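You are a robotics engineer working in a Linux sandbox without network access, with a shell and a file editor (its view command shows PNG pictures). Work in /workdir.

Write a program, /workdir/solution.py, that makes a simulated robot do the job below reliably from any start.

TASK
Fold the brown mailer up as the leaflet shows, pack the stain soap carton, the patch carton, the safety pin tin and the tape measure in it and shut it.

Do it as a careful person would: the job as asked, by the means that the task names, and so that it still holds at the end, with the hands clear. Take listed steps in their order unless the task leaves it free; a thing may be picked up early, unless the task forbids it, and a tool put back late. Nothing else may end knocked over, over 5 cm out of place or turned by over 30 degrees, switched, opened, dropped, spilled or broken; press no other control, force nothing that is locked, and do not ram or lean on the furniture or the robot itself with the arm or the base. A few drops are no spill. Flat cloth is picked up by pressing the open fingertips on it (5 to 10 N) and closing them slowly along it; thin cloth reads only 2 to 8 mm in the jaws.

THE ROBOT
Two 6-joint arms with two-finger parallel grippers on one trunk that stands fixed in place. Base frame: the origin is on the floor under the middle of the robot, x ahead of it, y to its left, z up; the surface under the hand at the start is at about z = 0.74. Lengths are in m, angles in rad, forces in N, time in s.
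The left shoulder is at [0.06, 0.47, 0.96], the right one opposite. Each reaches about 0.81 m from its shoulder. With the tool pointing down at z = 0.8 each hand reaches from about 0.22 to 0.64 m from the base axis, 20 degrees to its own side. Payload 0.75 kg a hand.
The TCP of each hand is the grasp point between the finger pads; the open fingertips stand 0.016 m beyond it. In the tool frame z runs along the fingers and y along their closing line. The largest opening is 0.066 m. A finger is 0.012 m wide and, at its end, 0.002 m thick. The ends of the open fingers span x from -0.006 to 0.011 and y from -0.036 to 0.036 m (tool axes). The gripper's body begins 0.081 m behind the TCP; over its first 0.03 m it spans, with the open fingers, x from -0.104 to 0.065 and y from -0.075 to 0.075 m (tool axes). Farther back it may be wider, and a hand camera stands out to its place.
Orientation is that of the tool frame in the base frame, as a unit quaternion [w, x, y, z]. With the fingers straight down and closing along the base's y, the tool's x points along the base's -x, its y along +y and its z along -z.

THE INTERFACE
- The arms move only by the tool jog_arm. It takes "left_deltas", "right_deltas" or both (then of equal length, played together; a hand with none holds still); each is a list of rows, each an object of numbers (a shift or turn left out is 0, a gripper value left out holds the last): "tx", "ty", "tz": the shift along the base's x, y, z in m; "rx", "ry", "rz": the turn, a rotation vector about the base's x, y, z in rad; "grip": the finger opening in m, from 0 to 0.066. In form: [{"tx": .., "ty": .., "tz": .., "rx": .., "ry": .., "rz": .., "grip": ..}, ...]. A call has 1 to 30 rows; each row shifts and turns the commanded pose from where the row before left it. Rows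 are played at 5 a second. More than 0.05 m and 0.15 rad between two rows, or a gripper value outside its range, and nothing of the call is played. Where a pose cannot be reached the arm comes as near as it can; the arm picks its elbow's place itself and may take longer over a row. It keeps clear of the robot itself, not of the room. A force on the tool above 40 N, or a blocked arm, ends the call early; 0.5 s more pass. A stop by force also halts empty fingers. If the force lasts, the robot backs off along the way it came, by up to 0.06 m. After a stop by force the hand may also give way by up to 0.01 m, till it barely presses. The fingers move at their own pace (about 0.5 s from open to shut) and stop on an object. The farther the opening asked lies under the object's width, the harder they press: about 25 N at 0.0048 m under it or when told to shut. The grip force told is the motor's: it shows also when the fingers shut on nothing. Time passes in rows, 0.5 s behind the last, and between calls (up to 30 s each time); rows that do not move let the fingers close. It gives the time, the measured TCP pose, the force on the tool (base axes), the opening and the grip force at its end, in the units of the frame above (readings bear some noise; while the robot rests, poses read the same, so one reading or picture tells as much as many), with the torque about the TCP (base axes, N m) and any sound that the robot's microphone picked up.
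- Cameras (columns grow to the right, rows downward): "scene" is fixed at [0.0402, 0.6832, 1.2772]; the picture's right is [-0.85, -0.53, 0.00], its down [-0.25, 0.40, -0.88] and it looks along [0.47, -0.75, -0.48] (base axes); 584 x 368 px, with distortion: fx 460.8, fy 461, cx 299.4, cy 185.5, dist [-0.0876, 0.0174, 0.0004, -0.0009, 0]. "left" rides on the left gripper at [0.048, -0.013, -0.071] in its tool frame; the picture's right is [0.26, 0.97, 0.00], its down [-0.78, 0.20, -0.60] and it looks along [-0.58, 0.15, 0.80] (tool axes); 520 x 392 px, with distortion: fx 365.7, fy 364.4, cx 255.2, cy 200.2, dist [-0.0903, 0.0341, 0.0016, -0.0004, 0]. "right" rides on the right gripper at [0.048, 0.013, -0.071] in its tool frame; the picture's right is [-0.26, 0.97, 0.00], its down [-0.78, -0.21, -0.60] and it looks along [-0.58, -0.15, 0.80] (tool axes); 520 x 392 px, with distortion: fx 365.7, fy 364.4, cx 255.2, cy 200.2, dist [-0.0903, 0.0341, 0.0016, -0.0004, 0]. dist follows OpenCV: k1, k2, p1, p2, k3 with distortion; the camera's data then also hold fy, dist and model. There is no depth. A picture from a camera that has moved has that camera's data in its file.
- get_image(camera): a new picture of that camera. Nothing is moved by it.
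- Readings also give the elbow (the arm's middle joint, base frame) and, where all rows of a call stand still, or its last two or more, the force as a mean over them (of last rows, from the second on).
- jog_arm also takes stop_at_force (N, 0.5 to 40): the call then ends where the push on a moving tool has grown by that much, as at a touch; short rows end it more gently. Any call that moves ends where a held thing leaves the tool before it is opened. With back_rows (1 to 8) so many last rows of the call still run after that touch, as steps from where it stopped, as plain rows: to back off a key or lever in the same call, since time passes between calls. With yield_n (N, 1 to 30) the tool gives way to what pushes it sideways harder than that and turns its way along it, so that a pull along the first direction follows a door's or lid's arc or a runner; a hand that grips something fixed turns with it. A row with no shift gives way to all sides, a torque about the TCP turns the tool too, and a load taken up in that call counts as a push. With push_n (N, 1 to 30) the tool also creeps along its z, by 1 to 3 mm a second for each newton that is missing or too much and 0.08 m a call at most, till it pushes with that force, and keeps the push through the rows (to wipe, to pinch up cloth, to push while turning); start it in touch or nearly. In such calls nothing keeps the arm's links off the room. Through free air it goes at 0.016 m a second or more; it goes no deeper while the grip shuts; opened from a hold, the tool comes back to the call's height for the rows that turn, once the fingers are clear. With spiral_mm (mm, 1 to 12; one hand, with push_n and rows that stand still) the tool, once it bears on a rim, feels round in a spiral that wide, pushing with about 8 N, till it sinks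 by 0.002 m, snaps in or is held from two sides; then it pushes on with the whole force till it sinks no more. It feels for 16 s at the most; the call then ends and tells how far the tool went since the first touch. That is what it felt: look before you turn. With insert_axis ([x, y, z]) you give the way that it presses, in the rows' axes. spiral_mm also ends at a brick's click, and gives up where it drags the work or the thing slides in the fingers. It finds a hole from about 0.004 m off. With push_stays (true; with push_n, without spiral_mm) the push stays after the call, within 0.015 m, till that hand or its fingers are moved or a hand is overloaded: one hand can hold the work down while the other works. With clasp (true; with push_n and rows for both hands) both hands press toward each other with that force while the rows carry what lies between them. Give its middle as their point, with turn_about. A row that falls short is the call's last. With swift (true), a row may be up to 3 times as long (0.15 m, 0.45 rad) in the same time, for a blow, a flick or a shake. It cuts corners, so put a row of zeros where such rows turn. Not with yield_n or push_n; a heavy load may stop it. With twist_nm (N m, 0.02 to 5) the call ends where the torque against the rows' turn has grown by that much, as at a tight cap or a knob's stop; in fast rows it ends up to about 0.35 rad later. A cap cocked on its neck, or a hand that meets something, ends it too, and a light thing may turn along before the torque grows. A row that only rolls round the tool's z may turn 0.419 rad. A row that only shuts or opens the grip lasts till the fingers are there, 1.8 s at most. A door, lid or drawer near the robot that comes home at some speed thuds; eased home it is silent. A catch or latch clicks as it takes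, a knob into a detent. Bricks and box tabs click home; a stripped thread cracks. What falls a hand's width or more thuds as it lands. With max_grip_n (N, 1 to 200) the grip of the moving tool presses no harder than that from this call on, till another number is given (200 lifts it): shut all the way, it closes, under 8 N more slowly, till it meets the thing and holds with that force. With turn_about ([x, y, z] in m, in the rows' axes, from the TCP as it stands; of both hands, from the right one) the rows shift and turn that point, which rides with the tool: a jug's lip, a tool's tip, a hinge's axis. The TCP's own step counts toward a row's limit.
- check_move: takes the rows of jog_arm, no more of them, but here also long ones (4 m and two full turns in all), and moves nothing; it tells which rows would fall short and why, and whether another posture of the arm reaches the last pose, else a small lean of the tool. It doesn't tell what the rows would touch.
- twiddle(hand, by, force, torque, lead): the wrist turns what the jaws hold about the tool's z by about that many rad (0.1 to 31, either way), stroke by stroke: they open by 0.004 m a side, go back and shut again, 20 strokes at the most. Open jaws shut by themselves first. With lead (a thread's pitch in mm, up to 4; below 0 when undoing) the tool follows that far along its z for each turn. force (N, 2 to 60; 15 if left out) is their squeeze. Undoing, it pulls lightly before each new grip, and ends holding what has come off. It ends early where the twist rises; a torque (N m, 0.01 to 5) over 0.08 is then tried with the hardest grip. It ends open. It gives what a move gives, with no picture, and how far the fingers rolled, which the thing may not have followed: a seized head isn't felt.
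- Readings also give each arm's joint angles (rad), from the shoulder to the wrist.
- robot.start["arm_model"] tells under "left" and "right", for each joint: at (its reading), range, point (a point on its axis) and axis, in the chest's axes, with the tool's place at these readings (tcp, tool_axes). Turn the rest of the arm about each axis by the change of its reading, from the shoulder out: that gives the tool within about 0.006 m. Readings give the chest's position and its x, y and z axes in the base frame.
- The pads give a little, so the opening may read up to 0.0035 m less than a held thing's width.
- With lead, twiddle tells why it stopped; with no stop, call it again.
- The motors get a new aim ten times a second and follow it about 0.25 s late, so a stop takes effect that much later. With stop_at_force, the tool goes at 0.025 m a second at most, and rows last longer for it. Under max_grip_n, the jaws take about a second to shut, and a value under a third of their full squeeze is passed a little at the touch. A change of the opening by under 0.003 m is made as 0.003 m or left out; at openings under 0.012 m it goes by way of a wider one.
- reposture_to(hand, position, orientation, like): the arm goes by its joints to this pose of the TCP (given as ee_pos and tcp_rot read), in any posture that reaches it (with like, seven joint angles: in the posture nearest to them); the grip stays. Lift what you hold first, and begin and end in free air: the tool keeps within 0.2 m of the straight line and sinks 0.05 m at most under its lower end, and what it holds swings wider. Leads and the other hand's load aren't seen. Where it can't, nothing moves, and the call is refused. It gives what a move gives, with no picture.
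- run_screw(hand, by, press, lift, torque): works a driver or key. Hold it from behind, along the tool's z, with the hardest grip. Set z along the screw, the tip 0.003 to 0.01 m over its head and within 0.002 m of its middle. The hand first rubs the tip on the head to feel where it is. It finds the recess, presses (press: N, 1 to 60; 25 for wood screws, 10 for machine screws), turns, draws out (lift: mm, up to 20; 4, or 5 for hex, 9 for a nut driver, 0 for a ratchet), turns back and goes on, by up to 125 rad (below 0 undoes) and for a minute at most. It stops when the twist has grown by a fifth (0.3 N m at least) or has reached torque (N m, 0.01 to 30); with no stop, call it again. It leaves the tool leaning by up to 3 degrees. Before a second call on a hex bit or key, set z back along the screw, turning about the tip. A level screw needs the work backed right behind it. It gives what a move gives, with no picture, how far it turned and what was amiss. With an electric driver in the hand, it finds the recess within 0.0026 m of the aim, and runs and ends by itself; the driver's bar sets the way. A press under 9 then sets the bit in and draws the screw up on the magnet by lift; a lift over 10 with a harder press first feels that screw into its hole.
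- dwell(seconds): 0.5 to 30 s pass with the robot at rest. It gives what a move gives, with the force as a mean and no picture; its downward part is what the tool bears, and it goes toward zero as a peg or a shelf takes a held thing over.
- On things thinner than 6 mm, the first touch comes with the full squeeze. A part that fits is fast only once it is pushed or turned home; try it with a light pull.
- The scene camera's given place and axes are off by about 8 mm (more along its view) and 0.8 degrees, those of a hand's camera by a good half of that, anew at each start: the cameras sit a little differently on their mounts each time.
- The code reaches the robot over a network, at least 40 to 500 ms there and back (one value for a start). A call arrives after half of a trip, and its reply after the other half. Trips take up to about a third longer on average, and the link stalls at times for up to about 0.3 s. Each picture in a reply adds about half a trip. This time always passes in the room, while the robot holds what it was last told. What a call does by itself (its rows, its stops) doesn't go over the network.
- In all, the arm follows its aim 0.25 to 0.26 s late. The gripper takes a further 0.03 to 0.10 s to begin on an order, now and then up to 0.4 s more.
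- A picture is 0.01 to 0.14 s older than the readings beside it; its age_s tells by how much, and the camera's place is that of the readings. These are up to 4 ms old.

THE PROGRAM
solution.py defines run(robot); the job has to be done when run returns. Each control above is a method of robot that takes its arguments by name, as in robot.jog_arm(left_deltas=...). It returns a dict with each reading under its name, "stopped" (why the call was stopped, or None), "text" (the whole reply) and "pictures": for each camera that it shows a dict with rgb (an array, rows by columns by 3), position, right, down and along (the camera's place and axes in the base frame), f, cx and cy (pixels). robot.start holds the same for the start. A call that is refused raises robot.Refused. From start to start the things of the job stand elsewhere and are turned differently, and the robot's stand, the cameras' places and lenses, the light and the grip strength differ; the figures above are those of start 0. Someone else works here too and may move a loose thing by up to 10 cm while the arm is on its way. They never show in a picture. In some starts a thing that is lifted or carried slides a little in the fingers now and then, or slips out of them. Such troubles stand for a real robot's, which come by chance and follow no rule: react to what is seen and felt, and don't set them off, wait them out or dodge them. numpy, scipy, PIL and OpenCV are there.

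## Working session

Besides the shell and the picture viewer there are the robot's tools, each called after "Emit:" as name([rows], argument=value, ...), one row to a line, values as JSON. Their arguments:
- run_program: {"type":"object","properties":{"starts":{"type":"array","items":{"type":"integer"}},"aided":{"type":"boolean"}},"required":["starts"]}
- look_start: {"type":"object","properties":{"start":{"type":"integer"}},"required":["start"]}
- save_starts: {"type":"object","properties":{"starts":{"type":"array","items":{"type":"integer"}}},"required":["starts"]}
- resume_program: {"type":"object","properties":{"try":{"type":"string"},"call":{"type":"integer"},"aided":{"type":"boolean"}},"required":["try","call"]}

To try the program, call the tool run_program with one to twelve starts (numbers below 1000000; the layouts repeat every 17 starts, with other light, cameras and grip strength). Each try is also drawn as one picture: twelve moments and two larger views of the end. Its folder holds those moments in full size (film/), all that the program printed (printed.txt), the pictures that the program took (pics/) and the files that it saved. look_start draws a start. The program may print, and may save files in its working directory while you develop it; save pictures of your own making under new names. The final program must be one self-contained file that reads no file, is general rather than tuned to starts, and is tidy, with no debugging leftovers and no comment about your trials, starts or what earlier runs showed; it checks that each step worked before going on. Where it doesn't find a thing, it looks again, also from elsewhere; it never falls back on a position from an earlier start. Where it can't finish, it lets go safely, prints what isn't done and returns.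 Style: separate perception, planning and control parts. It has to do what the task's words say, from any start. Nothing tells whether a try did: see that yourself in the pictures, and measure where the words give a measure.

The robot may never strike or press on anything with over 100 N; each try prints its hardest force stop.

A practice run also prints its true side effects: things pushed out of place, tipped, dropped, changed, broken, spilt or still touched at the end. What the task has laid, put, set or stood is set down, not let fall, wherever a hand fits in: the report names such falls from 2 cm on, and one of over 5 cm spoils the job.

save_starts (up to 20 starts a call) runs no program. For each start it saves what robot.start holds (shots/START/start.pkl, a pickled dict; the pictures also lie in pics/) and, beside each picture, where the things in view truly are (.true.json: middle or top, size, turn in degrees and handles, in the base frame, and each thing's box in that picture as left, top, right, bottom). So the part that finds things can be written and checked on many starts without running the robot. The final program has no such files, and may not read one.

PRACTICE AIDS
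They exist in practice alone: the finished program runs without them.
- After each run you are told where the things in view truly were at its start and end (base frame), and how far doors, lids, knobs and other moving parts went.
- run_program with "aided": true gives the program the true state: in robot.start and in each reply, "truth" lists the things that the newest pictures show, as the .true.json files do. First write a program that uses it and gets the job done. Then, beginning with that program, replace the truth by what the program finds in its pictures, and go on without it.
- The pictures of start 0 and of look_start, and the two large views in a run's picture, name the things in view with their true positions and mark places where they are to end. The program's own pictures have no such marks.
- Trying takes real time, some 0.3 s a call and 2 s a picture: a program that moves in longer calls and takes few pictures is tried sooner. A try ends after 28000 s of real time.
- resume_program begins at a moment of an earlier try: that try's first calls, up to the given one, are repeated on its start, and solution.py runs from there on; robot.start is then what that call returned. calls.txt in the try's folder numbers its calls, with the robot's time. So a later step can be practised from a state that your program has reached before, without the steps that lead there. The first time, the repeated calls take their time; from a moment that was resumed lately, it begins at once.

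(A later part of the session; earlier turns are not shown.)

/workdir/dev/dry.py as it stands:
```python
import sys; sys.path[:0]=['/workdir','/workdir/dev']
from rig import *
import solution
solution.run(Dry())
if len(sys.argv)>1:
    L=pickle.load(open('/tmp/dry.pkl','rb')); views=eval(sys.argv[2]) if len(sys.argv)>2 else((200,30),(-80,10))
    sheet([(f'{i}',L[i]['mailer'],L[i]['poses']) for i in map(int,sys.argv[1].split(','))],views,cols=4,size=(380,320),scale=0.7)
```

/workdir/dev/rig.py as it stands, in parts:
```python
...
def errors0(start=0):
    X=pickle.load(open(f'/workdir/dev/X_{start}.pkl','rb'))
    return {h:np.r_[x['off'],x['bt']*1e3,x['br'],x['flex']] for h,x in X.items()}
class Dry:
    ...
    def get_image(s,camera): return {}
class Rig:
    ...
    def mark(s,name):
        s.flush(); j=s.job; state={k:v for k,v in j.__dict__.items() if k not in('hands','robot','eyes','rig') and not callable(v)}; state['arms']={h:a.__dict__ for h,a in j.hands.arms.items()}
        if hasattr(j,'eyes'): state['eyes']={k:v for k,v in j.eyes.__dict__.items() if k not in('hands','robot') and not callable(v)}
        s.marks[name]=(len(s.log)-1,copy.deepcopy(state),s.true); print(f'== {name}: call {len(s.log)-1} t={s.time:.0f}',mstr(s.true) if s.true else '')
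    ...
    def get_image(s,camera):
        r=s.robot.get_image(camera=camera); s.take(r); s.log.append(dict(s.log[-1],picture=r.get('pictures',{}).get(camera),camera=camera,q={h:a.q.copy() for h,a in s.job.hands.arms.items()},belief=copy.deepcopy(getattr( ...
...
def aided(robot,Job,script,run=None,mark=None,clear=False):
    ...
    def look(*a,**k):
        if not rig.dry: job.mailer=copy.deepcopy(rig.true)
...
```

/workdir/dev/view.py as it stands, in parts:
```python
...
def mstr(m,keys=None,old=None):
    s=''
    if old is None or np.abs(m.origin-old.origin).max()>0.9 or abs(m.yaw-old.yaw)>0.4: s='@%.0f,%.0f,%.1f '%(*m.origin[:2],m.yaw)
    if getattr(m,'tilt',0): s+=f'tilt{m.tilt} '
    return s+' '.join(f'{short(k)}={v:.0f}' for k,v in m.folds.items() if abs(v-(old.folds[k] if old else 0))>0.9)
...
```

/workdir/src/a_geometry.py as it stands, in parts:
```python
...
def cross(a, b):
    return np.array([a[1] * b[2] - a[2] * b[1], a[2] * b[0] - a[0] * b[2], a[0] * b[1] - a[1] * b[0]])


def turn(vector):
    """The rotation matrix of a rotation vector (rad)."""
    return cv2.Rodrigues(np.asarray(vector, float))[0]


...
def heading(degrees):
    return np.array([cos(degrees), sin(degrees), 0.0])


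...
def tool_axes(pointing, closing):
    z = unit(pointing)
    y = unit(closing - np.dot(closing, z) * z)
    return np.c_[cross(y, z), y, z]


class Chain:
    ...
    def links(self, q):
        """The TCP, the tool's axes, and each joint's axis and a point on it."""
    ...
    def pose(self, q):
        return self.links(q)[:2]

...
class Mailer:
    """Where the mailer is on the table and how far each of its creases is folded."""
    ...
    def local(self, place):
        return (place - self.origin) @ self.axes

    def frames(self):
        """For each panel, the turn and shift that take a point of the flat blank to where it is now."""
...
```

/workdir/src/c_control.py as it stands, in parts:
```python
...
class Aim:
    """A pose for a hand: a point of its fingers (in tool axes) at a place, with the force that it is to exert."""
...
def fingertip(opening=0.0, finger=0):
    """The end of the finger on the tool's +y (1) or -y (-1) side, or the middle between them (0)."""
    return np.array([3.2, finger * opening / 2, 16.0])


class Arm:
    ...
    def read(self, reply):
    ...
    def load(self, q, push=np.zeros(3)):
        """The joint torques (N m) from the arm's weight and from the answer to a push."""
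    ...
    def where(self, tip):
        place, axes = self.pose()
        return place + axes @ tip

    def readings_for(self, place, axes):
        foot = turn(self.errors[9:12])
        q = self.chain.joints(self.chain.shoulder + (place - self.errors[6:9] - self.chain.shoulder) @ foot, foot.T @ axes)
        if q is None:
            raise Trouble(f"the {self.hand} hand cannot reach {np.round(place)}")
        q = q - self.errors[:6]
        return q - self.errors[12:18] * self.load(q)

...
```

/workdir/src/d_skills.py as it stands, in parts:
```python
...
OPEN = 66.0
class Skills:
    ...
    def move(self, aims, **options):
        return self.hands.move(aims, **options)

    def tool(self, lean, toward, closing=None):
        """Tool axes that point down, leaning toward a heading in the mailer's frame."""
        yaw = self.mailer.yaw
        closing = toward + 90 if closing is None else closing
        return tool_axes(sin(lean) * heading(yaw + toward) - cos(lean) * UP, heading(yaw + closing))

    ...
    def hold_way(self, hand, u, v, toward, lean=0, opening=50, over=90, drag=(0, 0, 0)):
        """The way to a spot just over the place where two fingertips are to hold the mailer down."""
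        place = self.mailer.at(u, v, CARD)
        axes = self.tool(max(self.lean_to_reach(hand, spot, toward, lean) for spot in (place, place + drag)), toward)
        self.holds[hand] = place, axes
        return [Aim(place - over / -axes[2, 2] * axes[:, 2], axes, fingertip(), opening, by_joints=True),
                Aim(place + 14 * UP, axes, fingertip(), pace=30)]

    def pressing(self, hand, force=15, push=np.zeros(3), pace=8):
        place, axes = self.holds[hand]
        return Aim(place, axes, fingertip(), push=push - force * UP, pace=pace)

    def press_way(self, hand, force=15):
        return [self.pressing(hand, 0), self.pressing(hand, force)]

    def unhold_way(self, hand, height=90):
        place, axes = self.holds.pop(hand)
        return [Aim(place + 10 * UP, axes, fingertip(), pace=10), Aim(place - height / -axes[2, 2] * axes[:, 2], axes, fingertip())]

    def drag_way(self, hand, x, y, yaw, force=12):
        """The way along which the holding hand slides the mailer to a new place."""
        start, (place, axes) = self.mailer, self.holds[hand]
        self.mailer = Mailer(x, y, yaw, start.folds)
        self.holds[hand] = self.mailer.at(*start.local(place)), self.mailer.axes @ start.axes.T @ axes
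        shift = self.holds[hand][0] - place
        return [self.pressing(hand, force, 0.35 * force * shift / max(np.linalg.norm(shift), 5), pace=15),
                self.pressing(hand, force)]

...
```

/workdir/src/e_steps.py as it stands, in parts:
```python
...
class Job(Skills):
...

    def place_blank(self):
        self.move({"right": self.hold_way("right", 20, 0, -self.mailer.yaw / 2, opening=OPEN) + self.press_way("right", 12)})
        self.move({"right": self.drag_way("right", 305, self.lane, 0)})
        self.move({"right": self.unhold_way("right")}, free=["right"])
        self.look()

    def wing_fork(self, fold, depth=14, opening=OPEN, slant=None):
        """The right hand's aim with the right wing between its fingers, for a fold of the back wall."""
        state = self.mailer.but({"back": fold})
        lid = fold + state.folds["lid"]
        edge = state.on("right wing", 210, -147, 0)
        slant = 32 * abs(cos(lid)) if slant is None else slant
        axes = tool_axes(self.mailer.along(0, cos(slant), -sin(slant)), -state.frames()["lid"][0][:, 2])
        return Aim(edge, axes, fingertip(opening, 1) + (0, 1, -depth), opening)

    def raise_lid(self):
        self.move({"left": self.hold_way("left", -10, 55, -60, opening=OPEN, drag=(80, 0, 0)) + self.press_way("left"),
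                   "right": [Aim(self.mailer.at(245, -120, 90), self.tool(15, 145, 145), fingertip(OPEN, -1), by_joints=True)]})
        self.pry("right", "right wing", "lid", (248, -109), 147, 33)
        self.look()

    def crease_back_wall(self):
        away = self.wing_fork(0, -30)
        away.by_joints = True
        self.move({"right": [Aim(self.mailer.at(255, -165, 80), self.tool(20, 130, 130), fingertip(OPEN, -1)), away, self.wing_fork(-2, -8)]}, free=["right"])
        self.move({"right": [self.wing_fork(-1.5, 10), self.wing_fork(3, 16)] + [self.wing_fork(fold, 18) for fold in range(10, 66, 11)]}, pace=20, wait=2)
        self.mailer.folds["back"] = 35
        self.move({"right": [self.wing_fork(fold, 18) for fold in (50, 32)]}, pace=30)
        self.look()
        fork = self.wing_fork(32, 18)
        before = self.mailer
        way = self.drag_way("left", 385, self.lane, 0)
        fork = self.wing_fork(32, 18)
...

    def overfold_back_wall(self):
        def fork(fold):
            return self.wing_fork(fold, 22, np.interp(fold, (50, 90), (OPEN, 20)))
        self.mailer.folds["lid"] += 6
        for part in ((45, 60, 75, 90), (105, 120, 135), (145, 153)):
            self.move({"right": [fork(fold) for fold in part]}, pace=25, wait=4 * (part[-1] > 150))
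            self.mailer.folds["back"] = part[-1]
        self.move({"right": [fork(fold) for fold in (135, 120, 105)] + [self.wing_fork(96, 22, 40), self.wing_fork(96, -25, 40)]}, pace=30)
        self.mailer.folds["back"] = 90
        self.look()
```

View /tmp/m.png

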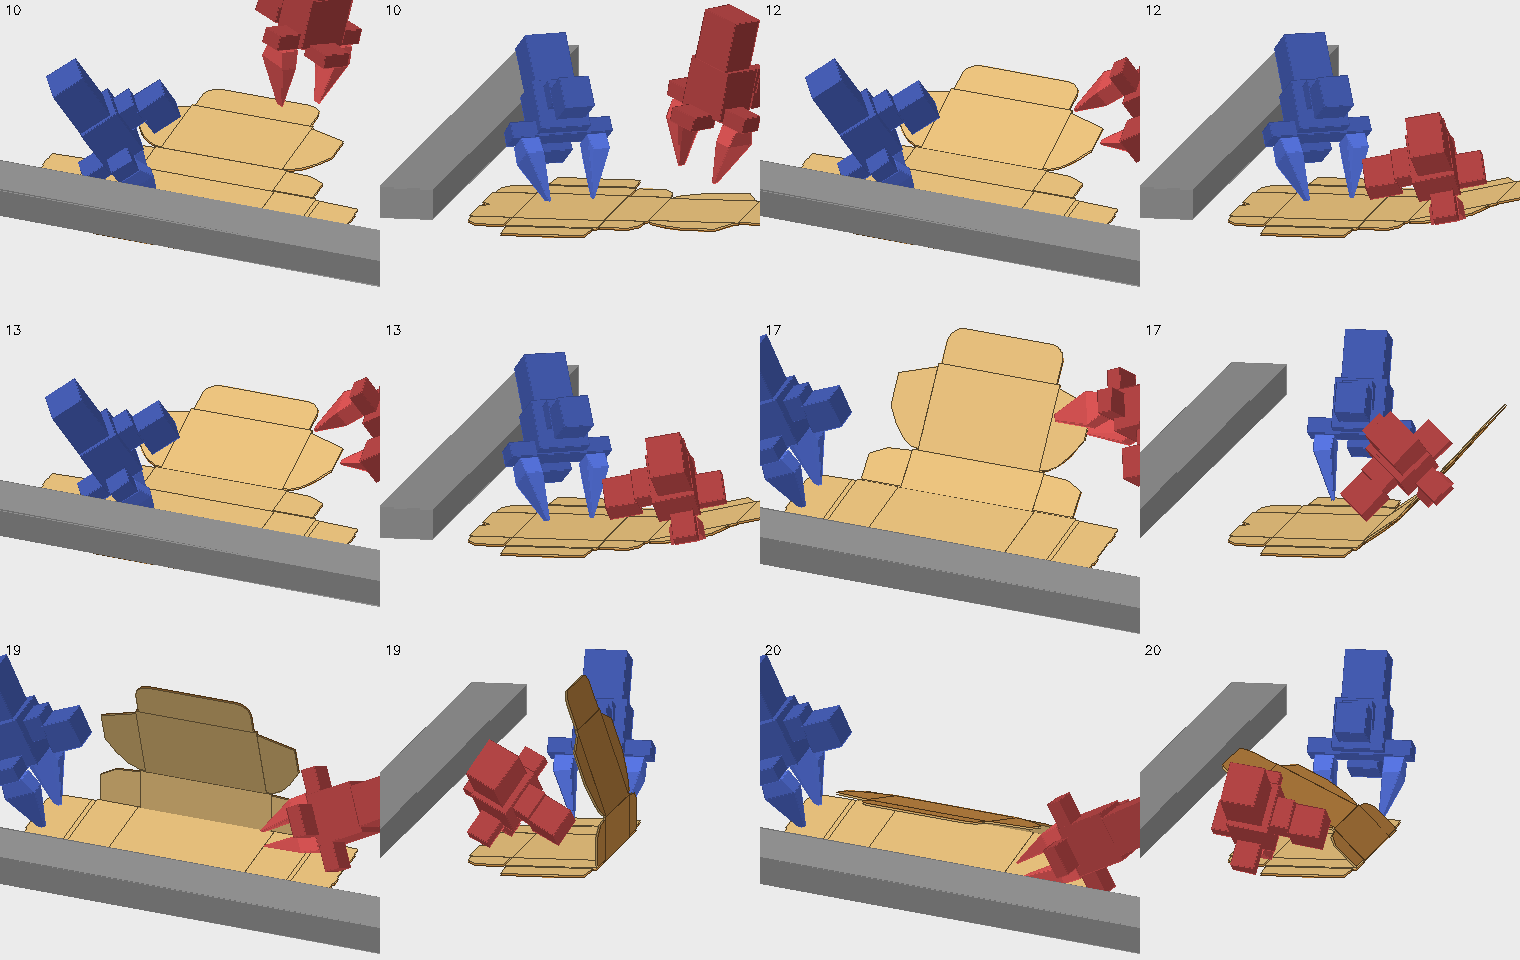

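Emit:
run_program(starts=[0], aided=true)

```text
start 0: the program ran to its end; ended at 59 s after 21 calls; force stops 0; side effects: kit mailer left inner is still touched; picture: runs/018_start0/film.png
truly, at the start (base frame, m): brown mailer middle [0.346, -0.151, 0.741], turned -104.0 degrees; stain soap carton middle [0.353, 0.232, 0.757], turned 0.0 degrees; brown mailer inside top [0.35, -0.152, 0.743], turned -104.0 degrees; patch carton middle [0.475, 0.148, 0.756], turned 0.0 degrees; safety pin tin middle [0.353, 0.148, 0.757], turned -90.0 degrees; tape measure middle [0.477, 0.232, 0.756], turned 0.0 degrees; brown mailer front wall middle [0.251, -0.127, 0.741], turned to 0.0 degrees (shut 90.0, open 0.0); brown mailer left outer wall middle [0.379, -0.02, 0.741], turned to 0.0 degrees (shut 90.0, open 0.0); brown mailer back wall middle [0.441, -0.174, 0.741], turned to -0.0 degrees (shut 90.0, open 0.0); brown mailer left front ear middle [0.283, -0.002, 0.741], turned to -0.0 degrees (shut 90.0, open 0.0); brown mailer left wall top middle [0.387, 0.014, 0.741], turned to 0.0 degrees (shut 90.0, open 0.0); brown mailer left back ear middle [0.471, -0.048, 0.741], turned to 0.0 degrees (shut 90.0, open 0.0); brown mailer left inner wall middle [0.395, 0.047, 0.741], turned to 0.0 degrees (shut 90.0, open 0.0); brown mailer right outer wall middle [0.314, -0.282, 0.741], turned to 0.0 degrees (shut 90.0, open 0.0); brown mailer right back ear middle [0.409, -0.3, 0.741], turned to 0.0 degrees (shut 90.0, open 0.0); brown mailer right wall top middle [0.305, -0.316, 0.741], turned to 0.0 degrees (shut 90.0, open 0.0)
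truly, at the end (base frame, m): brown mailer middle [0.35, -0.198, 0.742], turned -105.0 degrees; stain soap carton middle [0.353, 0.232, 0.757], turned 0.0 degrees; brown mailer inside top [0.354, -0.199, 0.743], turned -105.0 degrees; patch carton middle [0.475, 0.148, 0.756], turned 0.0 degrees; safety pin tin middle [0.353, 0.148, 0.757], turned -90.0 degrees; tape measure middle [0.477, 0.232, 0.756], turned 0.0 degrees; brown mailer left inner wall middle [0.404, -0.001, 0.741], turned to 0.0 degrees (shut 90.0, open 0.0); brown mailer left wall top middle [0.395, -0.034, 0.741], turned to -0.0 degrees (shut 90.0, open 0.0); brown mailer left outer wall middle [0.386, -0.068, 0.741], turned to -0.0 degrees (shut 90.0, open 0.0); brown mailer left front ear middle [0.291, -0.047, 0.742], turned to 0.0 degrees (shut 90.0, open 0.0); brown mailer left back ear middle [0.478, -0.098, 0.742], turned to 0.0 degrees (shut 90.0, open 0.0); goods board middle [0.415, 0.19, 0.744], turned -90.0 degrees; brown mailer right wall top middle [0.305, -0.362, 0.741], turned to 0.0 degrees (shut 90.0, open 0.0); brown mailer right inner wall middle [0.296, -0.395, 0.742], turned to 0.0 degrees (shut 90.0, open 0.0); brown mailer right back ear middle [0.409, -0.349, 0.742], turned to 0.0 degrees (shut 90.0, open 0.0); brown mailer right outer wall middle [0.314, -0.328, 0.742], turned to -0.0 degrees (shut 90.0, open 0.0)
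truly, parts that move: brown mailer front wall turns from 90 (shut) to 0 (open) degrees: 0 at the start, 0 to 0.1 on the way, 0.1 at the end; brown mailer left outer wall turns from 90 (shut) to 0 (open) degrees: 0 at the start, 0 to 0.1 on the way, -0 at the end; brown mailer back wall turns from 90 (shut) to 0 (open) degrees: -0 at the start, -0 to 12.5 on the way, 0 at the end; brown mailer left front ear turns from 90 (shut) to 0 (open) degrees: -0 at the start, -0 to -0 on the way, 0 at the end; brown mailer left wall top turns from 90 (shut) to 0 (open) degrees: 0 at the start, 0 to 0 on the way, -0 at the end; brown mailer left back ear turns from 90 (shut) to 0 (open) degrees: 0 at the start, 0 to 0 on the way, 0 at the end; brown mailer left inner wall turns from 90 (shut) to 0 (open) degrees: 0 at the start, 0 to 0 on the way, 0 at the end; brown mailer right outer wall turns from 90 (shut) to 0 (open) degrees: 0 at the start, 0 to 0 on the way, -0 at the end
1 script L -129,328,143 e-2,0,-1 F3,-2,-1 | R 40,-6,323 e-2,2,-1 F1,4,2 | @346,-151,-13.9   
['', 'rton', 'inside', '', 'n', '', '', 'left inner wall', 'left front ear', 'left wall top', 'left outer wall', 'left back ear', 'back wall', 'right outer wall', 'right back ear', 'front wall']
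3 place_blan R 22,-3,3 e2,-3,-0 F-0,0,10 o66 |   
4 place_blan R 18,-14,2 e3,0,-1 F3,5,6 | @313,-184,-10.1   
5 place_blan R 18,-14,92 e2,-1,-1 F0,-0,-2 | @312,-185,-10.0   
== placed: call 5 t=10 @312,-185,-10.0 
6 raise_lid L -8,53,4 e2,-2,1 F2,-3,8 o66 | R 219,-105,98 e0,-3,-0 F-4,-2,1 |   
7 pry R 227,-95,21 e0,0,0 F1,1,0 o66 |   
8 pry R 227,-95,9 e-0,-0,1 F-1,-1,4 |   
9 pry L -7,53,4 e0,-1,1 F-6,4,7 | @315,-189,-10.2   
10 pry R 210,-90,69 e2,-6,-4 F9,0,-2 | @313,-189,-11.7 B=12 L=10 rw=5  
11 pry L -6,53,3 e2,-2,0 F3,-5,8 | R 223,-98,82 e1,-3,-0 F-5,-2,0 | B=0 L=-0 rw=1  
== pried: call 11 t=24 @313,-189,-11.8 
12 crease_bac R 206,-139,57 e-1,-3,29 F1,1,1 o66 |   
13 crease_bac R 211,-141,31 e-0,-5,3 F-7,-6,8 o66 |   
14 crease_bac R 92,-130,142 e-0,-0,1 F3,0,-3 o66 | @315,-188,-10.4   
15 crease_bac R 164,-124,93 e-1,-0,0 F-3,-1,1 o66 |   
16 crease_bac L 3,49,4 e-10,-10,1 F-7,3,9 | R 230,-62,93 e0,-0,-0 F-5,-0,2 o66 | @349,-199,-15.1   
17 crease_bac L -20,211,4 e2,-2,1 F-2,1,8 o66 | @350,-198,-15.3   
== creased: call 17 t=49 @350,-198,-15.3 
18 overfold_b R 50,-124,141 e1,1,-2 F1,1,-0 o20 |   
19 overfold_b R -36,-129,92 e11,1,10 F1,-1,-0 o20 |   
20 overfold_b R -37,-129,92 e31,2,48 F1,-1,-0 o20 |   
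21 overfold_b R 61,-168,188 e33,5,45 F-1,1,-4 o40 |   
== back: call 21 t=59 @350,-198,-15.3
```

```bash
cd /workdir && python3 - <<'E'
s=open('src/d_skills.py').read()
a=s.index('    def drag_way('); 
s=s[:a]+'''    def drag(self, x, y, yaw, force=10):
        """Slides the mailer to a new place under the holding hands."""
        start, self.mailer, ways = self.mailer, Mailer(x, y, yaw, self.mailer.folds), {}
        for hand, (place, axes) in self.holds.items():
            self.holds[hand] = self.mailer.at(*start.local(place)), self.mailer.axes @ start.axes.T @ axes
        longest = max(np.linalg.norm(self.holds[hand][0] - self.hands[hand].where(fingertip())) for hand in self.holds)
        for hand in self.holds:
            shift = self.holds[hand][0] - self.hands[hand].where(fingertip())
            pull = 0.55 * force * shift / max(np.linalg.norm(shift), 5)
            ways[hand] = [self.pressing(hand, force, pull, max(15 * np.linalg.norm(shift) / longest, 0.1)), self.pressing(hand, force)]
        self.move(ways)

    # ----- getting a flat flap off the table

    def pry(self, hand, panel, edge, toward, folds, angle, finger=-1, lean=15, gap=6):
        """Plants a fingertip beside a flat flap, has the other hand slide the flap's edge against it, and carries
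        the edge up by friction until the finger is under it. folds gives the creases' angles on the way."""
        holder, arm = OTHER[hand], self.hands[hand]
        axes, tip = self.tool(lean, toward, toward + 90 + 90 * finger), fingertip(OPEN, finger)
        inward = heading(self.mailer.yaw + toward)
        spot = self.mailer.on(panel, *edge, 0) - gap * inward
        spot[2] = TABLE
        self.move({hand: [Aim(spot + 60 * UP, axes, tip, OPEN, by_joints=True), Aim(spot + 12 * UP, axes, tip, pace=25)]}, free=[hand])
        self.move({hand: [Aim(spot, axes, tip, pace=4), Aim(spot, axes, tip, push=-2 * UP)]}, wait=0.2)
        gap = (self.mailer.on(panel, *edge, 0) - arm.where(tip)) @ inward
        place, hold_axes = self.holds[holder]
        self.holds[holder] = place - (gap + 2) * inward, hold_axes
        self.move({holder: [self.pressing(holder, 16, -12 * inward, pace=3)]}, wait=0.2)
        self.mailer.origin -= gap * inward
        way = []
        for fold in (0, *np.linspace(2, angle, 10)):
            state = self.mailer.but(folds(fold))
            inner = state.frames()[panel][0] @ self.mailer.axes.T @ inward
            slope = np.arcsin(-inner[2]) / DEG
            depth, force = np.interp(slope, (25, 50), (2, 12)), np.interp(slope, (25, 50), (10, 2))
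            way.append(Aim(state.on(panel, *edge, 0.5 - depth * sin(max(80 - lean - slope, 0)) * (depth > 2)) + depth * inner, axes, tip,
                           pace=3 if fold < 3 else 12, push=force * inner * (1, 1, 0.7) - (2 * UP if fold == 0 else 0)))
        self.move({hand: way})
        self.holds[holder] = self.holds[holder][0] + 2 * inward, hold_axes
        self.move({holder: [self.pressing(holder)]}, wait=1)
        return axes, tip
'''
open('src/d_skills.py','w').write(s)
s=open('src/e_steps.py').read()
a=s.index('    def place_blank'); b=s.index('    def wing_fork')
s=s[:a]+'''    def place_blank(self):
        shift = np.array([305, self.lane, TABLE]) - self.mailer.origin
        self.move({hand: self.hold_way(hand, 97, 130 * side, -60 * side - self.mailer.yaw / 2, 15, 30, drag=shift) + self.press_way(hand, 10)
                   for hand, side in SIDE.items()})
        self.drag(305, self.lane, 0)
        self.move({hand: self.unhold_way(hand, 60) for hand in HANDS}, free=HANDS)
        self.look()

'''+s[b:]
a=s.index('    def raise_lid'); b=s.index('    def overfold_back')
s=s[:a]+'''    def raise_lid(self):
        self.move({"left": self.hold_way("left", -10, 55, -60, opening=OPEN, over=60, drag=(80, 0, 0)) + self.press_way("left"),
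                   "right": [Aim(self.mailer.at(245, -120, 70), self.tool(15, 147, 327), fingertip(OPEN, 1), OPEN, by_joints=True)]})

        def folds(back):
            return {"back": back, "lid": min(back, 10), "right wing": min(back / 2, 4)}
        axes, tip = self.pry("right", "right wing", (248, -109), 147, folds, 62, 1)
        self.look()
        back = [Aim(self.mailer.but(folds(fold)).on("right wing", u, v, -4), axes, tip, pace=20) for fold, u, v in ((45, 240, -104), (28, 248, -109), (24, 268, -128))]
        self.move({"right": back}, free=["right"])
        self.mailer.folds["back"] = 30
        self.look()
        self.drag(385, self.lane, self.mailer.yaw)
        self.move({"left": self.unhold_way("left", 60) + self.hold_way("left", 0, 213, -90, 25, OPEN, 60) + self.press_way("left")})
        self.look()

'''+s[b:]
open('src/e_steps.py','w').write(s)
E
cat > solution.py <<'E'
import sys; sys.path[:0]=['/workdir/src','/workdir/dev']
from rig import *
from e_steps import Job
def script(j,rig):
    R=tool_axes(np.array([0.9,0.0,-1]),np.array([0,1,0.]))
    j.move({'right':[Aim(np.array([360,-190,1130.]),R,by_joints=True)],'left':[Aim(np.array([300,200,900.]),j.tool(20,-40),by_joints=True)]},free=HANDS)
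    r=rig.get_image('right'); print([t['name'][13:] for t in r.get('truth',[])])
    j.look(); j.place_blank(); rig.mark('placed')
    j.raise_lid(); rig.mark('pried')
def run(robot): aided(robot,Job,script)
E
python3 dev/dry.py
```

```text
1 script L -127,328,144 | R 31,-33,376 | @346,-151,-13.9   
[]
3 place_blan L 97,130,3 o30 | R 97,-130,3 o30 |  l.fing-1~lbe:-0 l.fing+1~lbe:-1 r.fing-1~rbe:-1 r.fing+1~rbe:-0 
4 drag L 97,130,3 | R 97,-130,3 | @305,-200,0.0  l.fing-1~lbe:-0 l.fing+1~lbe:-1 r.fing-1~rbe:-1 r.fing+1~rbe:-0 
5 place_blan L 77,157,63 | R 91,-145,63 |   
== placed: call 5 t=11 @346,-151,-13.9 
6 raise_lid L -10,55,3 o66 | R 218,-103,79 o66 |  l.fing-1~base:-2 l.fing+1~base:-1 
7 pry R 226,-95,21 o66 |  l.fing-1~base:-2 l.fing+1~base:-1 
8 pry R 226,-95,9 |  l.fing-1~base:-2 l.fing+1~base:-1 
9 pry L -3,51,3 |  l.fing-1~base:-1 l.fing+1~base:-2 
10 pry R 105,-85,168 | @310,-203,0.0  l.fing-1~base:-1 l.fing+1~base:-1 
11 pry L -10,55,3 |  l.fing-1~base:-2 l.fing+1~base:-1 
12 raise_lid R 214,-111,111 |  l.fing-1~base:-2 l.fing+1~base:-1 
13 drag L -10,55,3 | @385,-200,0.0 B=30 l.fing-1~base:-2 l.fing+1~base:-1 
14 raise_lid L 0,213,3 o66 |  l.fing-1~li:-1 l.fing+1~li:-0 
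== pried: call 14 t=40 @346,-151,-13.9 
```

Emit:
run_program(starts=[0], aided=true)

```text
start 0: the program ran to its end; ended at 40 s after 14 calls; force stops 0; side effects: kit mailer left inner is still touched; picture: runs/019_start0/film.png
truly, at the start (base frame, m): brown mailer middle [0.346, -0.151, 0.741], turned -104.0 degrees; stain soap carton middle [0.353, 0.232, 0.757], turned 0.0 degrees; brown mailer inside top [0.35, -0.152, 0.743], turned -104.0 degrees; patch carton middle [0.475, 0.148, 0.756], turned 0.0 degrees; safety pin tin middle [0.353, 0.148, 0.757], turned -90.0 degrees; tape measure middle [0.477, 0.232, 0.756], turned 0.0 degrees; brown mailer front wall middle [0.251, -0.127, 0.741], turned to 0.0 degrees (shut 90.0, open 0.0); brown mailer left outer wall middle [0.379, -0.02, 0.741], turned to 0.0 degrees (shut 90.0, open 0.0); brown mailer back wall middle [0.441, -0.174, 0.741], turned to -0.0 degrees (shut 90.0, open 0.0); brown mailer left front ear middle [0.283, -0.002, 0.741], turned to -0.0 degrees (shut 90.0, open 0.0); brown mailer left wall top middle [0.387, 0.014, 0.741], turned to 0.0 degrees (shut 90.0, open 0.0); brown mailer left back ear middle [0.471, -0.048, 0.741], turned to 0.0 degrees (shut 90.0, open 0.0); brown mailer left inner wall middle [0.395, 0.047, 0.741], turned to 0.0 degrees (shut 90.0, open 0.0); brown mailer right outer wall middle [0.314, -0.282, 0.741], turned to 0.0 degrees (shut 90.0, open 0.0); brown mailer right back ear middle [0.409, -0.3, 0.741], turned to 0.0 degrees (shut 90.0, open 0.0); brown mailer right wall top middle [0.305, -0.316, 0.741], turned to 0.0 degrees (shut 90.0, open 0.0)
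truly, at the end (base frame, m): brown mailer middle [0.357, -0.2, 0.742], turned -102.0 degrees; stain soap carton middle [0.353, 0.232, 0.757], turned 0.0 degrees; brown mailer inside top [0.361, -0.201, 0.743], turned -102.0 degrees; patch carton middle [0.475, 0.148, 0.756], turned 0.0 degrees; safety pin tin middle [0.353, 0.148, 0.757], turned -90.0 degrees; tape measure middle [0.477, 0.232, 0.756], turned 0.0 degrees; brown mailer left inner wall middle [0.4, -0.001, 0.741], turned to 0.0 degrees (shut 90.0, open 0.0); brown mailer left wall top middle [0.393, -0.034, 0.741], turned to -0.0 degrees (shut 90.0, open 0.0); brown mailer left outer wall middle [0.386, -0.068, 0.741], turned to -0.0 degrees (shut 90.0, open 0.0); brown mailer right lid wing middle [0.524, -0.355, 0.742], turned to 0.8 degrees (shut 90.0, open 0.0); brown mailer left back ear middle [0.479, -0.094, 0.742], turned to 0.0 degrees (shut 90.0, open 0.0); brown mailer lid middle [0.547, -0.241, 0.741], turned to -0.0 degrees (shut 90.0, open 0.0); brown mailer right back ear middle [0.424, -0.348, 0.742], turned to 0.0 degrees (shut 90.0, open 0.0); brown mailer back wall middle [0.453, -0.221, 0.741], turned to 0.0 degrees (shut 90.0, open 0.0); goods board middle [0.415, 0.19, 0.744], turned -90.0 degrees; brown mailer tuck flap middle [0.638, -0.261, 0.742], turned to 0.9 degrees (shut 90.0, open 0.0)
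truly, parts that move: brown mailer front wall turns from 90 (shut) to 0 (open) degrees: 0 at the start, 0 to 0 on the way, 0 at the end; brown mailer left outer wall turns from 90 (shut) to 0 (open) degrees: 0 at the start, 0 to 0 on the way, -0 at the end; brown mailer back wall turns from 90 (shut) to 0 (open) degrees: -0 at the start, -0 to 0.2 on the way, 0 at the end; brown mailer left front ear turns from 90 (shut) to 0 (open) degrees: -0 at the start, -0 to -0 on the way, 0 at the end; brown mailer left wall top turns from 90 (shut) to 0 (open) degrees: 0 at the start, 0 to 0 on the way, -0 at the end; brown mailer left back ear turns from 90 (shut) to 0 (open) degrees: 0 at the start, 0 to 0 on the way, 0 at the end; brown mailer left inner wall turns from 90 (shut) to 0 (open) degrees: 0 at the start, 0 to 0 on the way, 0 at the end; brown mailer right outer wall turns from 90 (shut) to 0 (open) degrees: 0 at the start, 0 to 0 on the way, -0 at the end
1 script L -129,328,143 e-2,0,-1 F3,-2,-1 | R 32,-31,375 e1,2,-1 F1,4,3 | @346,-151,-13.9   
['', 'rton', 'inside', '', 'n', '', '', 'left inner wall', 'left front ear', 'left wall top', 'left outer wall', 'left back ear', 'front wall', 'back wall', 'right outer wall', 'right back ear']
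3 place_blan L 101,129,4 e4,-1,1 F1,0,6 o30 | R 96,-133,4 e-2,-3,1 F-3,-6,15 o30 |   
4 drag L 90,125,4 e11,7,1 F4,-2,3 | R 95,-136,5 e-2,5,2 F1,4,5 | @315,-182,-4.2   
5 place_blan L 63,146,61 e3,0,-2 F4,-4,-1 | R 92,-155,61 e-0,-1,-2 F3,2,-3 | @313,-185,-3.7   
== placed: call 5 t=12 @313,-185,-3.7 
6 raise_lid L -9,55,4 e1,-1,1 F-0,0,8 o66 | R 216,-105,79 e-2,-2,-0 F-6,-2,1 o66 |   
7 pry R 225,-97,22 e-1,-2,2 F1,-0,2 o66 |   
8 pry R 223,-97,10 e-3,-2,1 F-5,-3,6 |   
9 pry L -8,54,4 e-0,-0,1 F-6,9,9 | @316,-187,-3.8   
10 pry R 109,-83,167 e-0,0,-1 F5,2,-1 | @315,-188,-4.7   
11 pry L -7,53,3 e2,-2,0 F4,-7,8 |   
12 raise_lid R 214,-114,110 e-0,-2,-1 F-5,-2,-0 |   
13 drag L 4,54,4 e-8,-6,1 F-7,5,8 | @357,-201,-12.1   
14 raise_lid L -0,215,4 e-0,-2,1 F-1,-0,7 o66 |   
== pried: call 14 t=40 @357,-200,-12.2
```

```bash
cd /workdir && cat > solution.py <<'E'
import sys; sys.path[:0]=['/workdir/src','/workdir/dev']
from rig import *
from e_steps import *
def script(j,rig):
    rig.quiet=True
    j.move({"left": j.hold_way("left", -10, 55, -60, opening=OPEN, over=60, drag=(80, 0, 0)) + j.press_way("left"),
                   "right": [Aim(j.mailer.at(245, -120, 70), j.tool(15, 147, 327), fingertip(OPEN, 1), OPEN, by_joints=True)]})
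    r=rig.get_image('right')
    hand,holder,panel,edge,toward,finger,lean,gap='right','left','right wing',(248,-109),147,1,15,6
    arm=j.hands[hand]
    def folds(back): return {"back": back, "lid": min(back, 10), "right wing": min(back / 2, 4)}
    axes, tip = j.tool(lean, toward, toward + 90 + 90 * finger), fingertip(OPEN, finger)
    inward = heading(j.mailer.yaw + toward); side=np.cross(UP,inward)
    def show(tag):
        m=rig.true; R,o=m.frames()[panel]; p=(arm.where(tip)-o)@R-np.r_[edge,0]; h=heading(toward); g=arm.pose(arm.goal); e=arm.where(tip)-g[0]-g[1]@tip; A=np.array([inward,side,UP])
        print(tag,'in %.1f side %.1f w %.1f z %.1f'%(p@h,p@np.cross(UP,h),p[2],arm.where(tip)[2]-TABLE),'err',A@e,'F',A@arm.force,'hold',m.local(j.hands[holder].where(fingertip())),'F',A@j.hands[holder].force,'@%.1f %.1f %.1f'%(*m.origin[:2],m.yaw),[m.folds[k] for k in('back','lid','right wing')])
    np.set_printoptions(precision=1,suppress=True)
    spot = j.mailer.on(panel, *edge, 0) - gap * inward; spot[2] = TABLE
    j.move({hand: [Aim(spot + 60 * UP, axes, tip, OPEN, by_joints=True), Aim(spot + 12 * UP, axes, tip, pace=25)]}, free=[hand]); show('over')
    j.move({hand: [Aim(spot, axes, tip, pace=4), Aim(spot, axes, tip, push=-2 * UP)]}, wait=0.2); show('plant')
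    gap = (j.mailer.on(panel, *edge, 0) - arm.where(tip)) @ inward
    place, hold_axes = j.holds[holder]
    j.holds[holder] = place - (gap + 2) * inward, hold_axes
    j.move({holder: [j.pressing(holder, 16, -12 * inward, pace=3)]}, wait=0.2); show('slid')
    rig.mark('slid')
    j.mailer.origin -= gap * inward
    for fold in (0,0.3,0.6,1,2,4,8):
        state = j.mailer.but(folds(fold)); inner = state.frames()[panel][0] @ j.mailer.axes.T @ inward
        j.move({hand:[Aim(state.on(panel, *edge, 0.5) + 2 * inner, axes, tip, pace=3 if fold < 3 else 12, push=10 * inner * (1, 1, 0.7) - (2 * UP if fold == 0 else 0))]}); show(fold)
def run(robot): aided(robot,Job,script,19,'placed')
E
echo ok
```

```text
ok
```

Emit:
resume_program(try="runs/019_start0", call=5, aided=true)

```text
start 0: the program ran to its end; ended at 31 s after 12 calls; force stops 0; side effects: kit mailer is still touched; picture: runs/020_start0/film.png
truly, at the start (base frame, m): brown mailer middle [0.346, -0.151, 0.741], turned -104.0 degrees; stain soap carton middle [0.353, 0.232, 0.757], turned 0.0 degrees; brown mailer inside top [0.35, -0.152, 0.743], turned -104.0 degrees; patch carton middle [0.475, 0.148, 0.756], turned 0.0 degrees; safety pin tin middle [0.353, 0.148, 0.757], turned -90.0 degrees; tape measure middle [0.477, 0.232, 0.756], turned 0.0 degrees; brown mailer front wall middle [0.251, -0.127, 0.741], turned to 0.0 degrees (shut 90.0, open 0.0); brown mailer left outer wall middle [0.379, -0.02, 0.741], turned to 0.0 degrees (shut 90.0, open 0.0); brown mailer back wall middle [0.441, -0.174, 0.741], turned to -0.0 degrees (shut 90.0, open 0.0); brown mailer left front ear middle [0.283, -0.002, 0.741], turned to -0.0 degrees (shut 90.0, open 0.0); brown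 mailer left wall top middle [0.387, 0.014, 0.741], turned to 0.0 degrees (shut 90.0, open 0.0); brown mailer left back ear middle [0.471, -0.048, 0.741], turned to 0.0 degrees (shut 90.0, open 0.0); brown mailer left inner wall middle [0.395, 0.047, 0.741], turned to 0.0 degrees (shut 90.0, open 0.0); brown mailer right outer wall middle [0.314, -0.282, 0.741], turned to 0.0 degrees (shut 90.0, open 0.0); brown mailer right back ear middle [0.409, -0.3, 0.741], turned to 0.0 degrees (shut 90.0, open 0.0); brown mailer right wall top middle [0.305, -0.316, 0.741], turned to 0.0 degrees (shut 90.0, open 0.0)
truly, at the end (base frame, m): brown mailer middle [0.314, -0.187, 0.741], turned -95.0 degrees; stain soap carton middle [0.353, 0.232, 0.757], turned 0.0 degrees; brown mailer inside top [0.318, -0.188, 0.743], turned -95.0 degrees; patch carton middle [0.475, 0.148, 0.756], turned 0.0 degrees; safety pin tin middle [0.353, 0.148, 0.757], turned -90.0 degrees; tape measure middle [0.477, 0.232, 0.756], turned 0.0 degrees; brown mailer right lid wing middle [0.5, -0.319, 0.742], turned to 1.2 degrees (shut 90.0, open 0.0); brown mailer left outer wall middle [0.326, -0.053, 0.742], turned to 0.0 degrees (shut 90.0, open 0.0); brown mailer front wall middle [0.217, -0.179, 0.742], turned to 0.0 degrees (shut 90.0, open 0.0); brown mailer lid middle [0.508, -0.204, 0.742], turned to -0.0 degrees (shut 90.0, open 0.0); brown mailer left wall top middle [0.329, -0.018, 0.742], turned to -0.0 degrees (shut 90.0, open 0.0); brown mailer left front ear middle [0.229, -0.05, 0.742], turned to 0.0 degrees (shut 90.0, open 0.0); brown mailer back wall middle [0.412, -0.195, 0.742], turned to 0.0 degrees (shut 90.0, open 0.0); brown mailer tuck flap middle [0.6, -0.211, 0.742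], turned to -0.1 degrees (shut 90.0, open 0.0); brown mailer left back ear middle [0.422, -0.066, 0.742], turned to 0.0 degrees (shut 90.0, open 0.0); brown mailer right back ear middle [0.4, -0.325, 0.742], turned to 0.0 degrees (shut 90.0, open 0.0)
truly, parts that move: brown mailer front wall turns from 90 (shut) to 0 (open) degrees: 0 at the start, 0 to 0 on the way, 0 at the end; brown mailer left outer wall turns from 90 (shut) to 0 (open) degrees: 0 at the start, 0 to 0 on the way, 0 at the end; brown mailer back wall turns from 90 (shut) to 0 (open) degrees: -0 at the start, -0 to 3.1 on the way, 0 at the end; brown mailer left front ear turns from 90 (shut) to 0 (open) degrees: -0 at the start, -0 to -0 on the way, 0 at the end; brown mailer left wall top turns from 90 (shut) to 0 (open) degrees: 0 at the start, 0 to 0 on the way, -0 at the end; brown mailer left back ear turns from 90 (shut) to 0 (open) degrees: 0 at the start, 0 to 0 on the way, 0 at the end; brown mailer left inner wall turns from 90 (shut) to 0 (open) degrees: 0 at the start, 0 to 0 on the way, 0 at the end; brown mailer right outer wall turns from 90 (shut) to 0 (open) degrees: 0 at the start, 0 to 0 on the way, 0 at the end
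over in -5.2 side 2.5 w 13.4 z 13.4 err [0.2 2.4 1.4] F [-0.4  0.2  1.2] hold [-9.7 53.7  3.5] F [ 1.5 -1.   9.5] @313.4 -185.0 -3.7 [0.0, -0.0, 0.0]
plant in -4.6 side 3.3 w 0.7 z 0.7 err [0.9 3.1 0.7] F [2.1 4.6 6.4] hold [-9.6 53.8  3.6] F [-0.4  0.3  9. ] @313.4 -185.0 -3.7 [0.0, -0.0, 0.0]
slid in -1.1 side 1.7 w 0.6 z 0.6 err [0.8 3.1 0.6] F [2.3 4.5 7.3] hold [-8.8 53.   3.9] F [ 9.5 -3.3  8.7] @315.7 -187.7 -3.8 [0.0, -0.0, 0.0]
== slid: call 10 t=23 @316,-188,-3.8 
0 in -0.7 side 1.3 w 1.3 z 1.3 err [-1.7  2.7  0.8] F [-7.7 -2.7  1.8] hold [-8.8 53.1  3.3] F [10.5 -2.9  9.2] @315.7 -187.7 -3.8 [-0.0, -0.0, -0.0]
0.3 in -0.4 side 1.8 w 1.2 z 1.2 err [-1.4  3.1 -0.9] F [-6.3 -3.1 -2.7] hold [-8.7 52.9  3.4] F [ 9.2 -3.4  9.7] @315.7 -187.7 -3.8 [0.0, 0.0, 0.0]
0.6 in -0.4 side 1.7 w 1.4 z 2.1 err [-1.4  3.3 -1.6] F [-9.  -4.5 -2.4] hold [-8.7 52.9  3.4] F [10.1 -3.2 11. ] @315.7 -187.7 -3.9 [0.2, 0.0, 0.0]
1 in -0.5 side 1.6 w 1.0 z 3.6 err [-1.6  3.9 -2.2] F [-8.5 -6.3 -2.2] hold [-8.7 53.   3.4] F [ 8.8 -1.9  9. ] @315.7 -187.8 -4.0 [0.7, 0.2, 0.1]
2 in 0.1 side 2.0 w 0.9 z 5.7 err [ 0.   8.7 -5.4] F [-7.5  0.2 -2.7] hold [-7.6 51.8  3.8] F [ 8.  -2.2  7.8] @314.0 -187.0 -4.9 [1.1, 0.6, 0.3]
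4 in -0.2 side 1.8 w 0.9 z 15.8 err [-0.5  8.3 -5.9] F [-6.8 -1.3 -2.1] hold [-7.5 51.8  3.8] F [ 8.4 -2.1  7.9] @313.9 -186.9 -4.9 [3.1, 2.3, 1.2]
8 in 14.6 side -4.3 w 37.6 z 37.7 err [10.6 -1.5 -4.9] F [-3.2 -4.9 -1.4] hold [-6.9 52.3  3.2] F [ 5.6 -2.2  7.1] @314.0 -187.1 -4.9 [0.0, -0.0, 1.2]
```

```bash
cd /workdir && cat > /tmp/t.py <<'E'
import sys; sys.path[:0]=['/workdir/src','/workdir/dev']
from rig import *
from e_steps import Job
np.set_printoptions(precision=1,suppress=True)
L=load(20)
j=Job(Dry()); a=j.hands['right']; a.errors=errors0()['right']
for i in range(8,len(L)):
    p,R,o=L[i]['poses']['right']; q=a.readings_for(p,R); print(i,q*1e3,(p+R@fingertip(66,1)))
print(L[-2]['text'])
pl,R,ax,pt=a.chain.links(q); tip=pl+R@fingertip(66,1)
J=np.cross(ax,tip-pt).T; h=heading(143.3); A=np.array([h,np.cross(UP,h),UP]); print(A@J); 
np.set_printoptions(precision=2); print(A@J@np.diag(a.GIVE)@J.T@A.T/1e3); print('load',a.load(q), a.load(q,10*h)-a.load(q)); print('friction mm',A@J*(a.FRICTION+a.FRICTION_PER_LOAD*abs(a.load(q))))
E
python3 /tmp/t.py
```

```text
8 [ 260.   830.2 1257.6  226.3 1182.1 2370.2] [ 556.6 -314.8  753.4]
9 [ 259.5  855.3 1256.7  229.5 1164.6 2366. ] [ 555.6 -315.   740.7]
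10 [ 259.4  855.5 1256.5  229.5 1164.7 2365.9] [ 555.7 -315.1  740.6]
11 [ 260.   849.1 1266.6  232.6 1152.9 2371.5] [ 555.6 -314.5  741.3]
12 [ 259.5  848.1 1269.2  234.2 1151.5 2374.3] [ 555.2 -314.7  741.2]
13 [ 259.3  845.4 1271.1  234.1 1151.8 2374.2] [ 555.  -314.9  742.1]
14 [ 258.3  841.1 1273.8  233.9 1152.9 2373.7] [ 554.8 -315.4  743.6]
15 [ 257.   837.4 1274.   226.7 1178.3 2381.3] [ 550.4 -318.3  745.7]
16 [ 256.5  818.9 1272.3  226.5 1199.7 2385.5] [ 550.1 -318.3  755.8]
17 [ 284.8  773.7 1278.8  233.6 1237.7 2395.9] [ 543.1 -303.5  777.7]
time: 29.5
left_ee_pos: [0.3139, -0.1244, 0.7621]
left_tcp_rot: [0.205, 0.511, 0.822, -0.144]
left_wrist_force: [-5.5, 6.7, 7.9]
left_moment: [0.13, -0.13, 0.09]
left_opening: 0.0655
left_grasp_force: 0.0
left_joint angles: [1.168, 0.988, 0.0, 1.063, 0.0, 0.583, 0.054]
left_elbow: [0.1709, 0.209, 1.075]
right_ee_pos: [0.5259, -0.3049, 0.7789]
right_tcp_rot: [-0.117, 0.89, 0.438, -0.047]
right_wrist_force: [6.2, -3.0, -2.1]
right_moment: [-0.04, -0.19, 0.02]
right_opening: 0.0659
right_grasp_force: 0.7
right_joint angles: [0.257, 0.819, 0.0, 1.272, 0.227, 1.199, 2.386]
right_elbow: [0.311, -0.4041, 1.1218]
right joints allow a turn about the tool's z of: [0.524, -5.411]
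chest position: [0.0, 0.0, 0.9599]
chest axes: [[1.0, 0.0, 0.0001], [0.0, 1.0, 0.0], [-0.0001, 0.0, 1.0]]
[[ 422.3  110.   214.   149.6  147.2   -3.2]
 [-288.2  146.   284.2 -126.5  159.3   33. ]
 [   0.  -510.7 -258.5   21.1    9.7   -1.6]]
[[ 1.12 -0.17 -0.28]
 [-0.17  0.96 -0.47]
 [-0.28 -0.47  0.93]]
load [ 0.    7.84  2.9  -0.09 -0.17 -0.02] [-4.18 -0.96 -2.   -1.34 -1.3   0.  ]
friction mm [[ 2.15  1.42  1.35  0.35  0.33 -0.02]
 [-1.47  1.89  1.8  -0.3   0.36  0.16]
 [ 0.   -6.62 -1.63  0.05  0.02 -0.01]]
```

```bash
cd /workdir && cat > solution.py <<'E'
import sys; sys.path[:0]=['/workdir/src','/workdir/dev']
from rig import *
from e_steps import *
def pry1(j,rig,hand,panel,edge,outward,depth,angle,finger,dip=2,P=15,Fs=8,gap=6,side=0):
    m=j.mailer; arm=j.hands[hand]; out=heading(m.yaw+outward); hinge=cross(out,UP)
    span=min(depth+1,OPEN-gap); heel=m.on(panel,*edge,CARD)-span*out
    flat=turn(out*side*DEG)@tool_axes(-UP,finger*out)
    def aim(fold,opening,grip=None,up=0,push=0,**k): return Aim(heel+up*UP,turn(hinge*fold*DEG)@flat,fingertip(opening,-finger),grip,-push*UP,**k)
    def show(tag):
        t=rig.true; R,o=t.frames()[panel]; h=heading(outward); A=(arm.where(fingertip(arm.opening,-finger))-o)@R-np.r_[edge,0]; B=(arm.where(fingertip(arm.opening,finger))-o)@R-np.r_[edge,0]
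        print(tag,'A out %.1f w %.1f B out %.1f w %.1f side %.1f'%(A@h,A[2],B@h,B[2],B@cross(UP,h)),'op %.1f'%arm.opening,'F',arm.force,mstr(t,old=m))
    j.move({hand:[aim(-dip,span+gap,span+gap,60,by_joints=True),aim(-dip,span+gap,up=12,pace=25)]},free=[hand],max_grip_n=Fs); show('over')
    j.move({hand:[aim(-dip,span+gap,pace=6),aim(-dip,span+gap,push=P)]}); show('press')
    j.move({hand:[aim(-dip,span,span-12,push=P)]},wait=0.8); show('squeeze')
    for f in (10,angle):
        j.move({hand:[aim(f,span,push=P)]}); show(f)
    j.move({hand:[aim(angle*0.45,span,push=P)]}); show('back')
    j.move({hand:[aim(angle*0.45,span+6,span+6,push=P),aim(angle*0.45,span+6,up=60)]},free=[hand]); show('off')
def script(j,rig):
    rig.quiet=True
    j.move({'left':[Aim(np.array([300,200,900.]),j.tool(20,-40),by_joints=True)]},free=['left'])
    j.move({'right':[Aim(j.mailer.at(150,-120,130),tool_axes(-UP,heading(90)),fingertip(),by_joints=True)]})
    r=rig.get_image('right'); print([t['name'][13:] for t in r.get('truth',[])])
    pry1(j,rig,'right','right wing',(210,-147),-90,55,50,-1)
    rig.mark('wing')
    pry1(j,rig,'right','right inner',(0,-232.4),-90,59.3,50,-1)
def run(robot): aided(robot,Job,script,19,'placed')
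E
python3 dev/dry.py 2>&1 | tail -20
```

```text
[]
over A out -56.0 w 15.0 B out 6.0 w 12.8 side -0.0 op 62.0 F [-0. -0. -0.] 
press A out -56.0 w 3.0 B out 6.0 w 0.8 side -0.0 op 62.0 F [-0. -0. 15.] 
squeeze A out -50.0 w 2.8 B out -6.0 w 1.2 side -0.0 op 44.0 F [-0. -0. 15.] 
10 A out -50.1 w 4.0 B out -6.8 w 11.7 side -0.0 op 44.0 F [-0. -0. 15.] 
50 A out -52.1 w 7.6 B out -23.9 w 41.3 side -0.0 op 44.0 F [-0. -0. 15.] 
back A out -50.5 w 5.3 B out -9.8 w 22.1 side -0.0 op 44.0 F [-0. -0. 15.] 
off A out -56.0 w 63.0 B out 1.3 w 86.7 side 0.0 op 62.0 F [-0. -0. -0.] 
== wing: call 15 t=18 @313,-185,-3.7 
over A out -60.0 w 15.0 B out 6.0 w 12.7 side -0.0 op 66.0 F [-0. -0. -0.] 
press A out -60.0 w 3.0 B out 6.0 w 0.7 side -0.0 op 66.0 F [-0. -0. 15.] 
squeeze A out -54.0 w 2.8 B out -6.0 w 1.1 side -0.0 op 48.0 F [-0. -0. 15.] 
10 A out -54.1 w 4.0 B out -6.8 w 12.4 side -0.0 op 48.0 F [-0. -0. 15.] 
50 A out -56.1 w 7.6 B out -25.3 w 44.4 side -0.0 op 48.0 F [-0. -0. 15.] 
back A out -54.5 w 5.3 B out -10.1 w 23.7 side -0.0 op 48.0 F [-0. -0. 15.] 
off A out -60.0 w 63.0 B out 1.0 w 88.3 side -0.0 op 66.0 F [-0. -0. -0.] 
```

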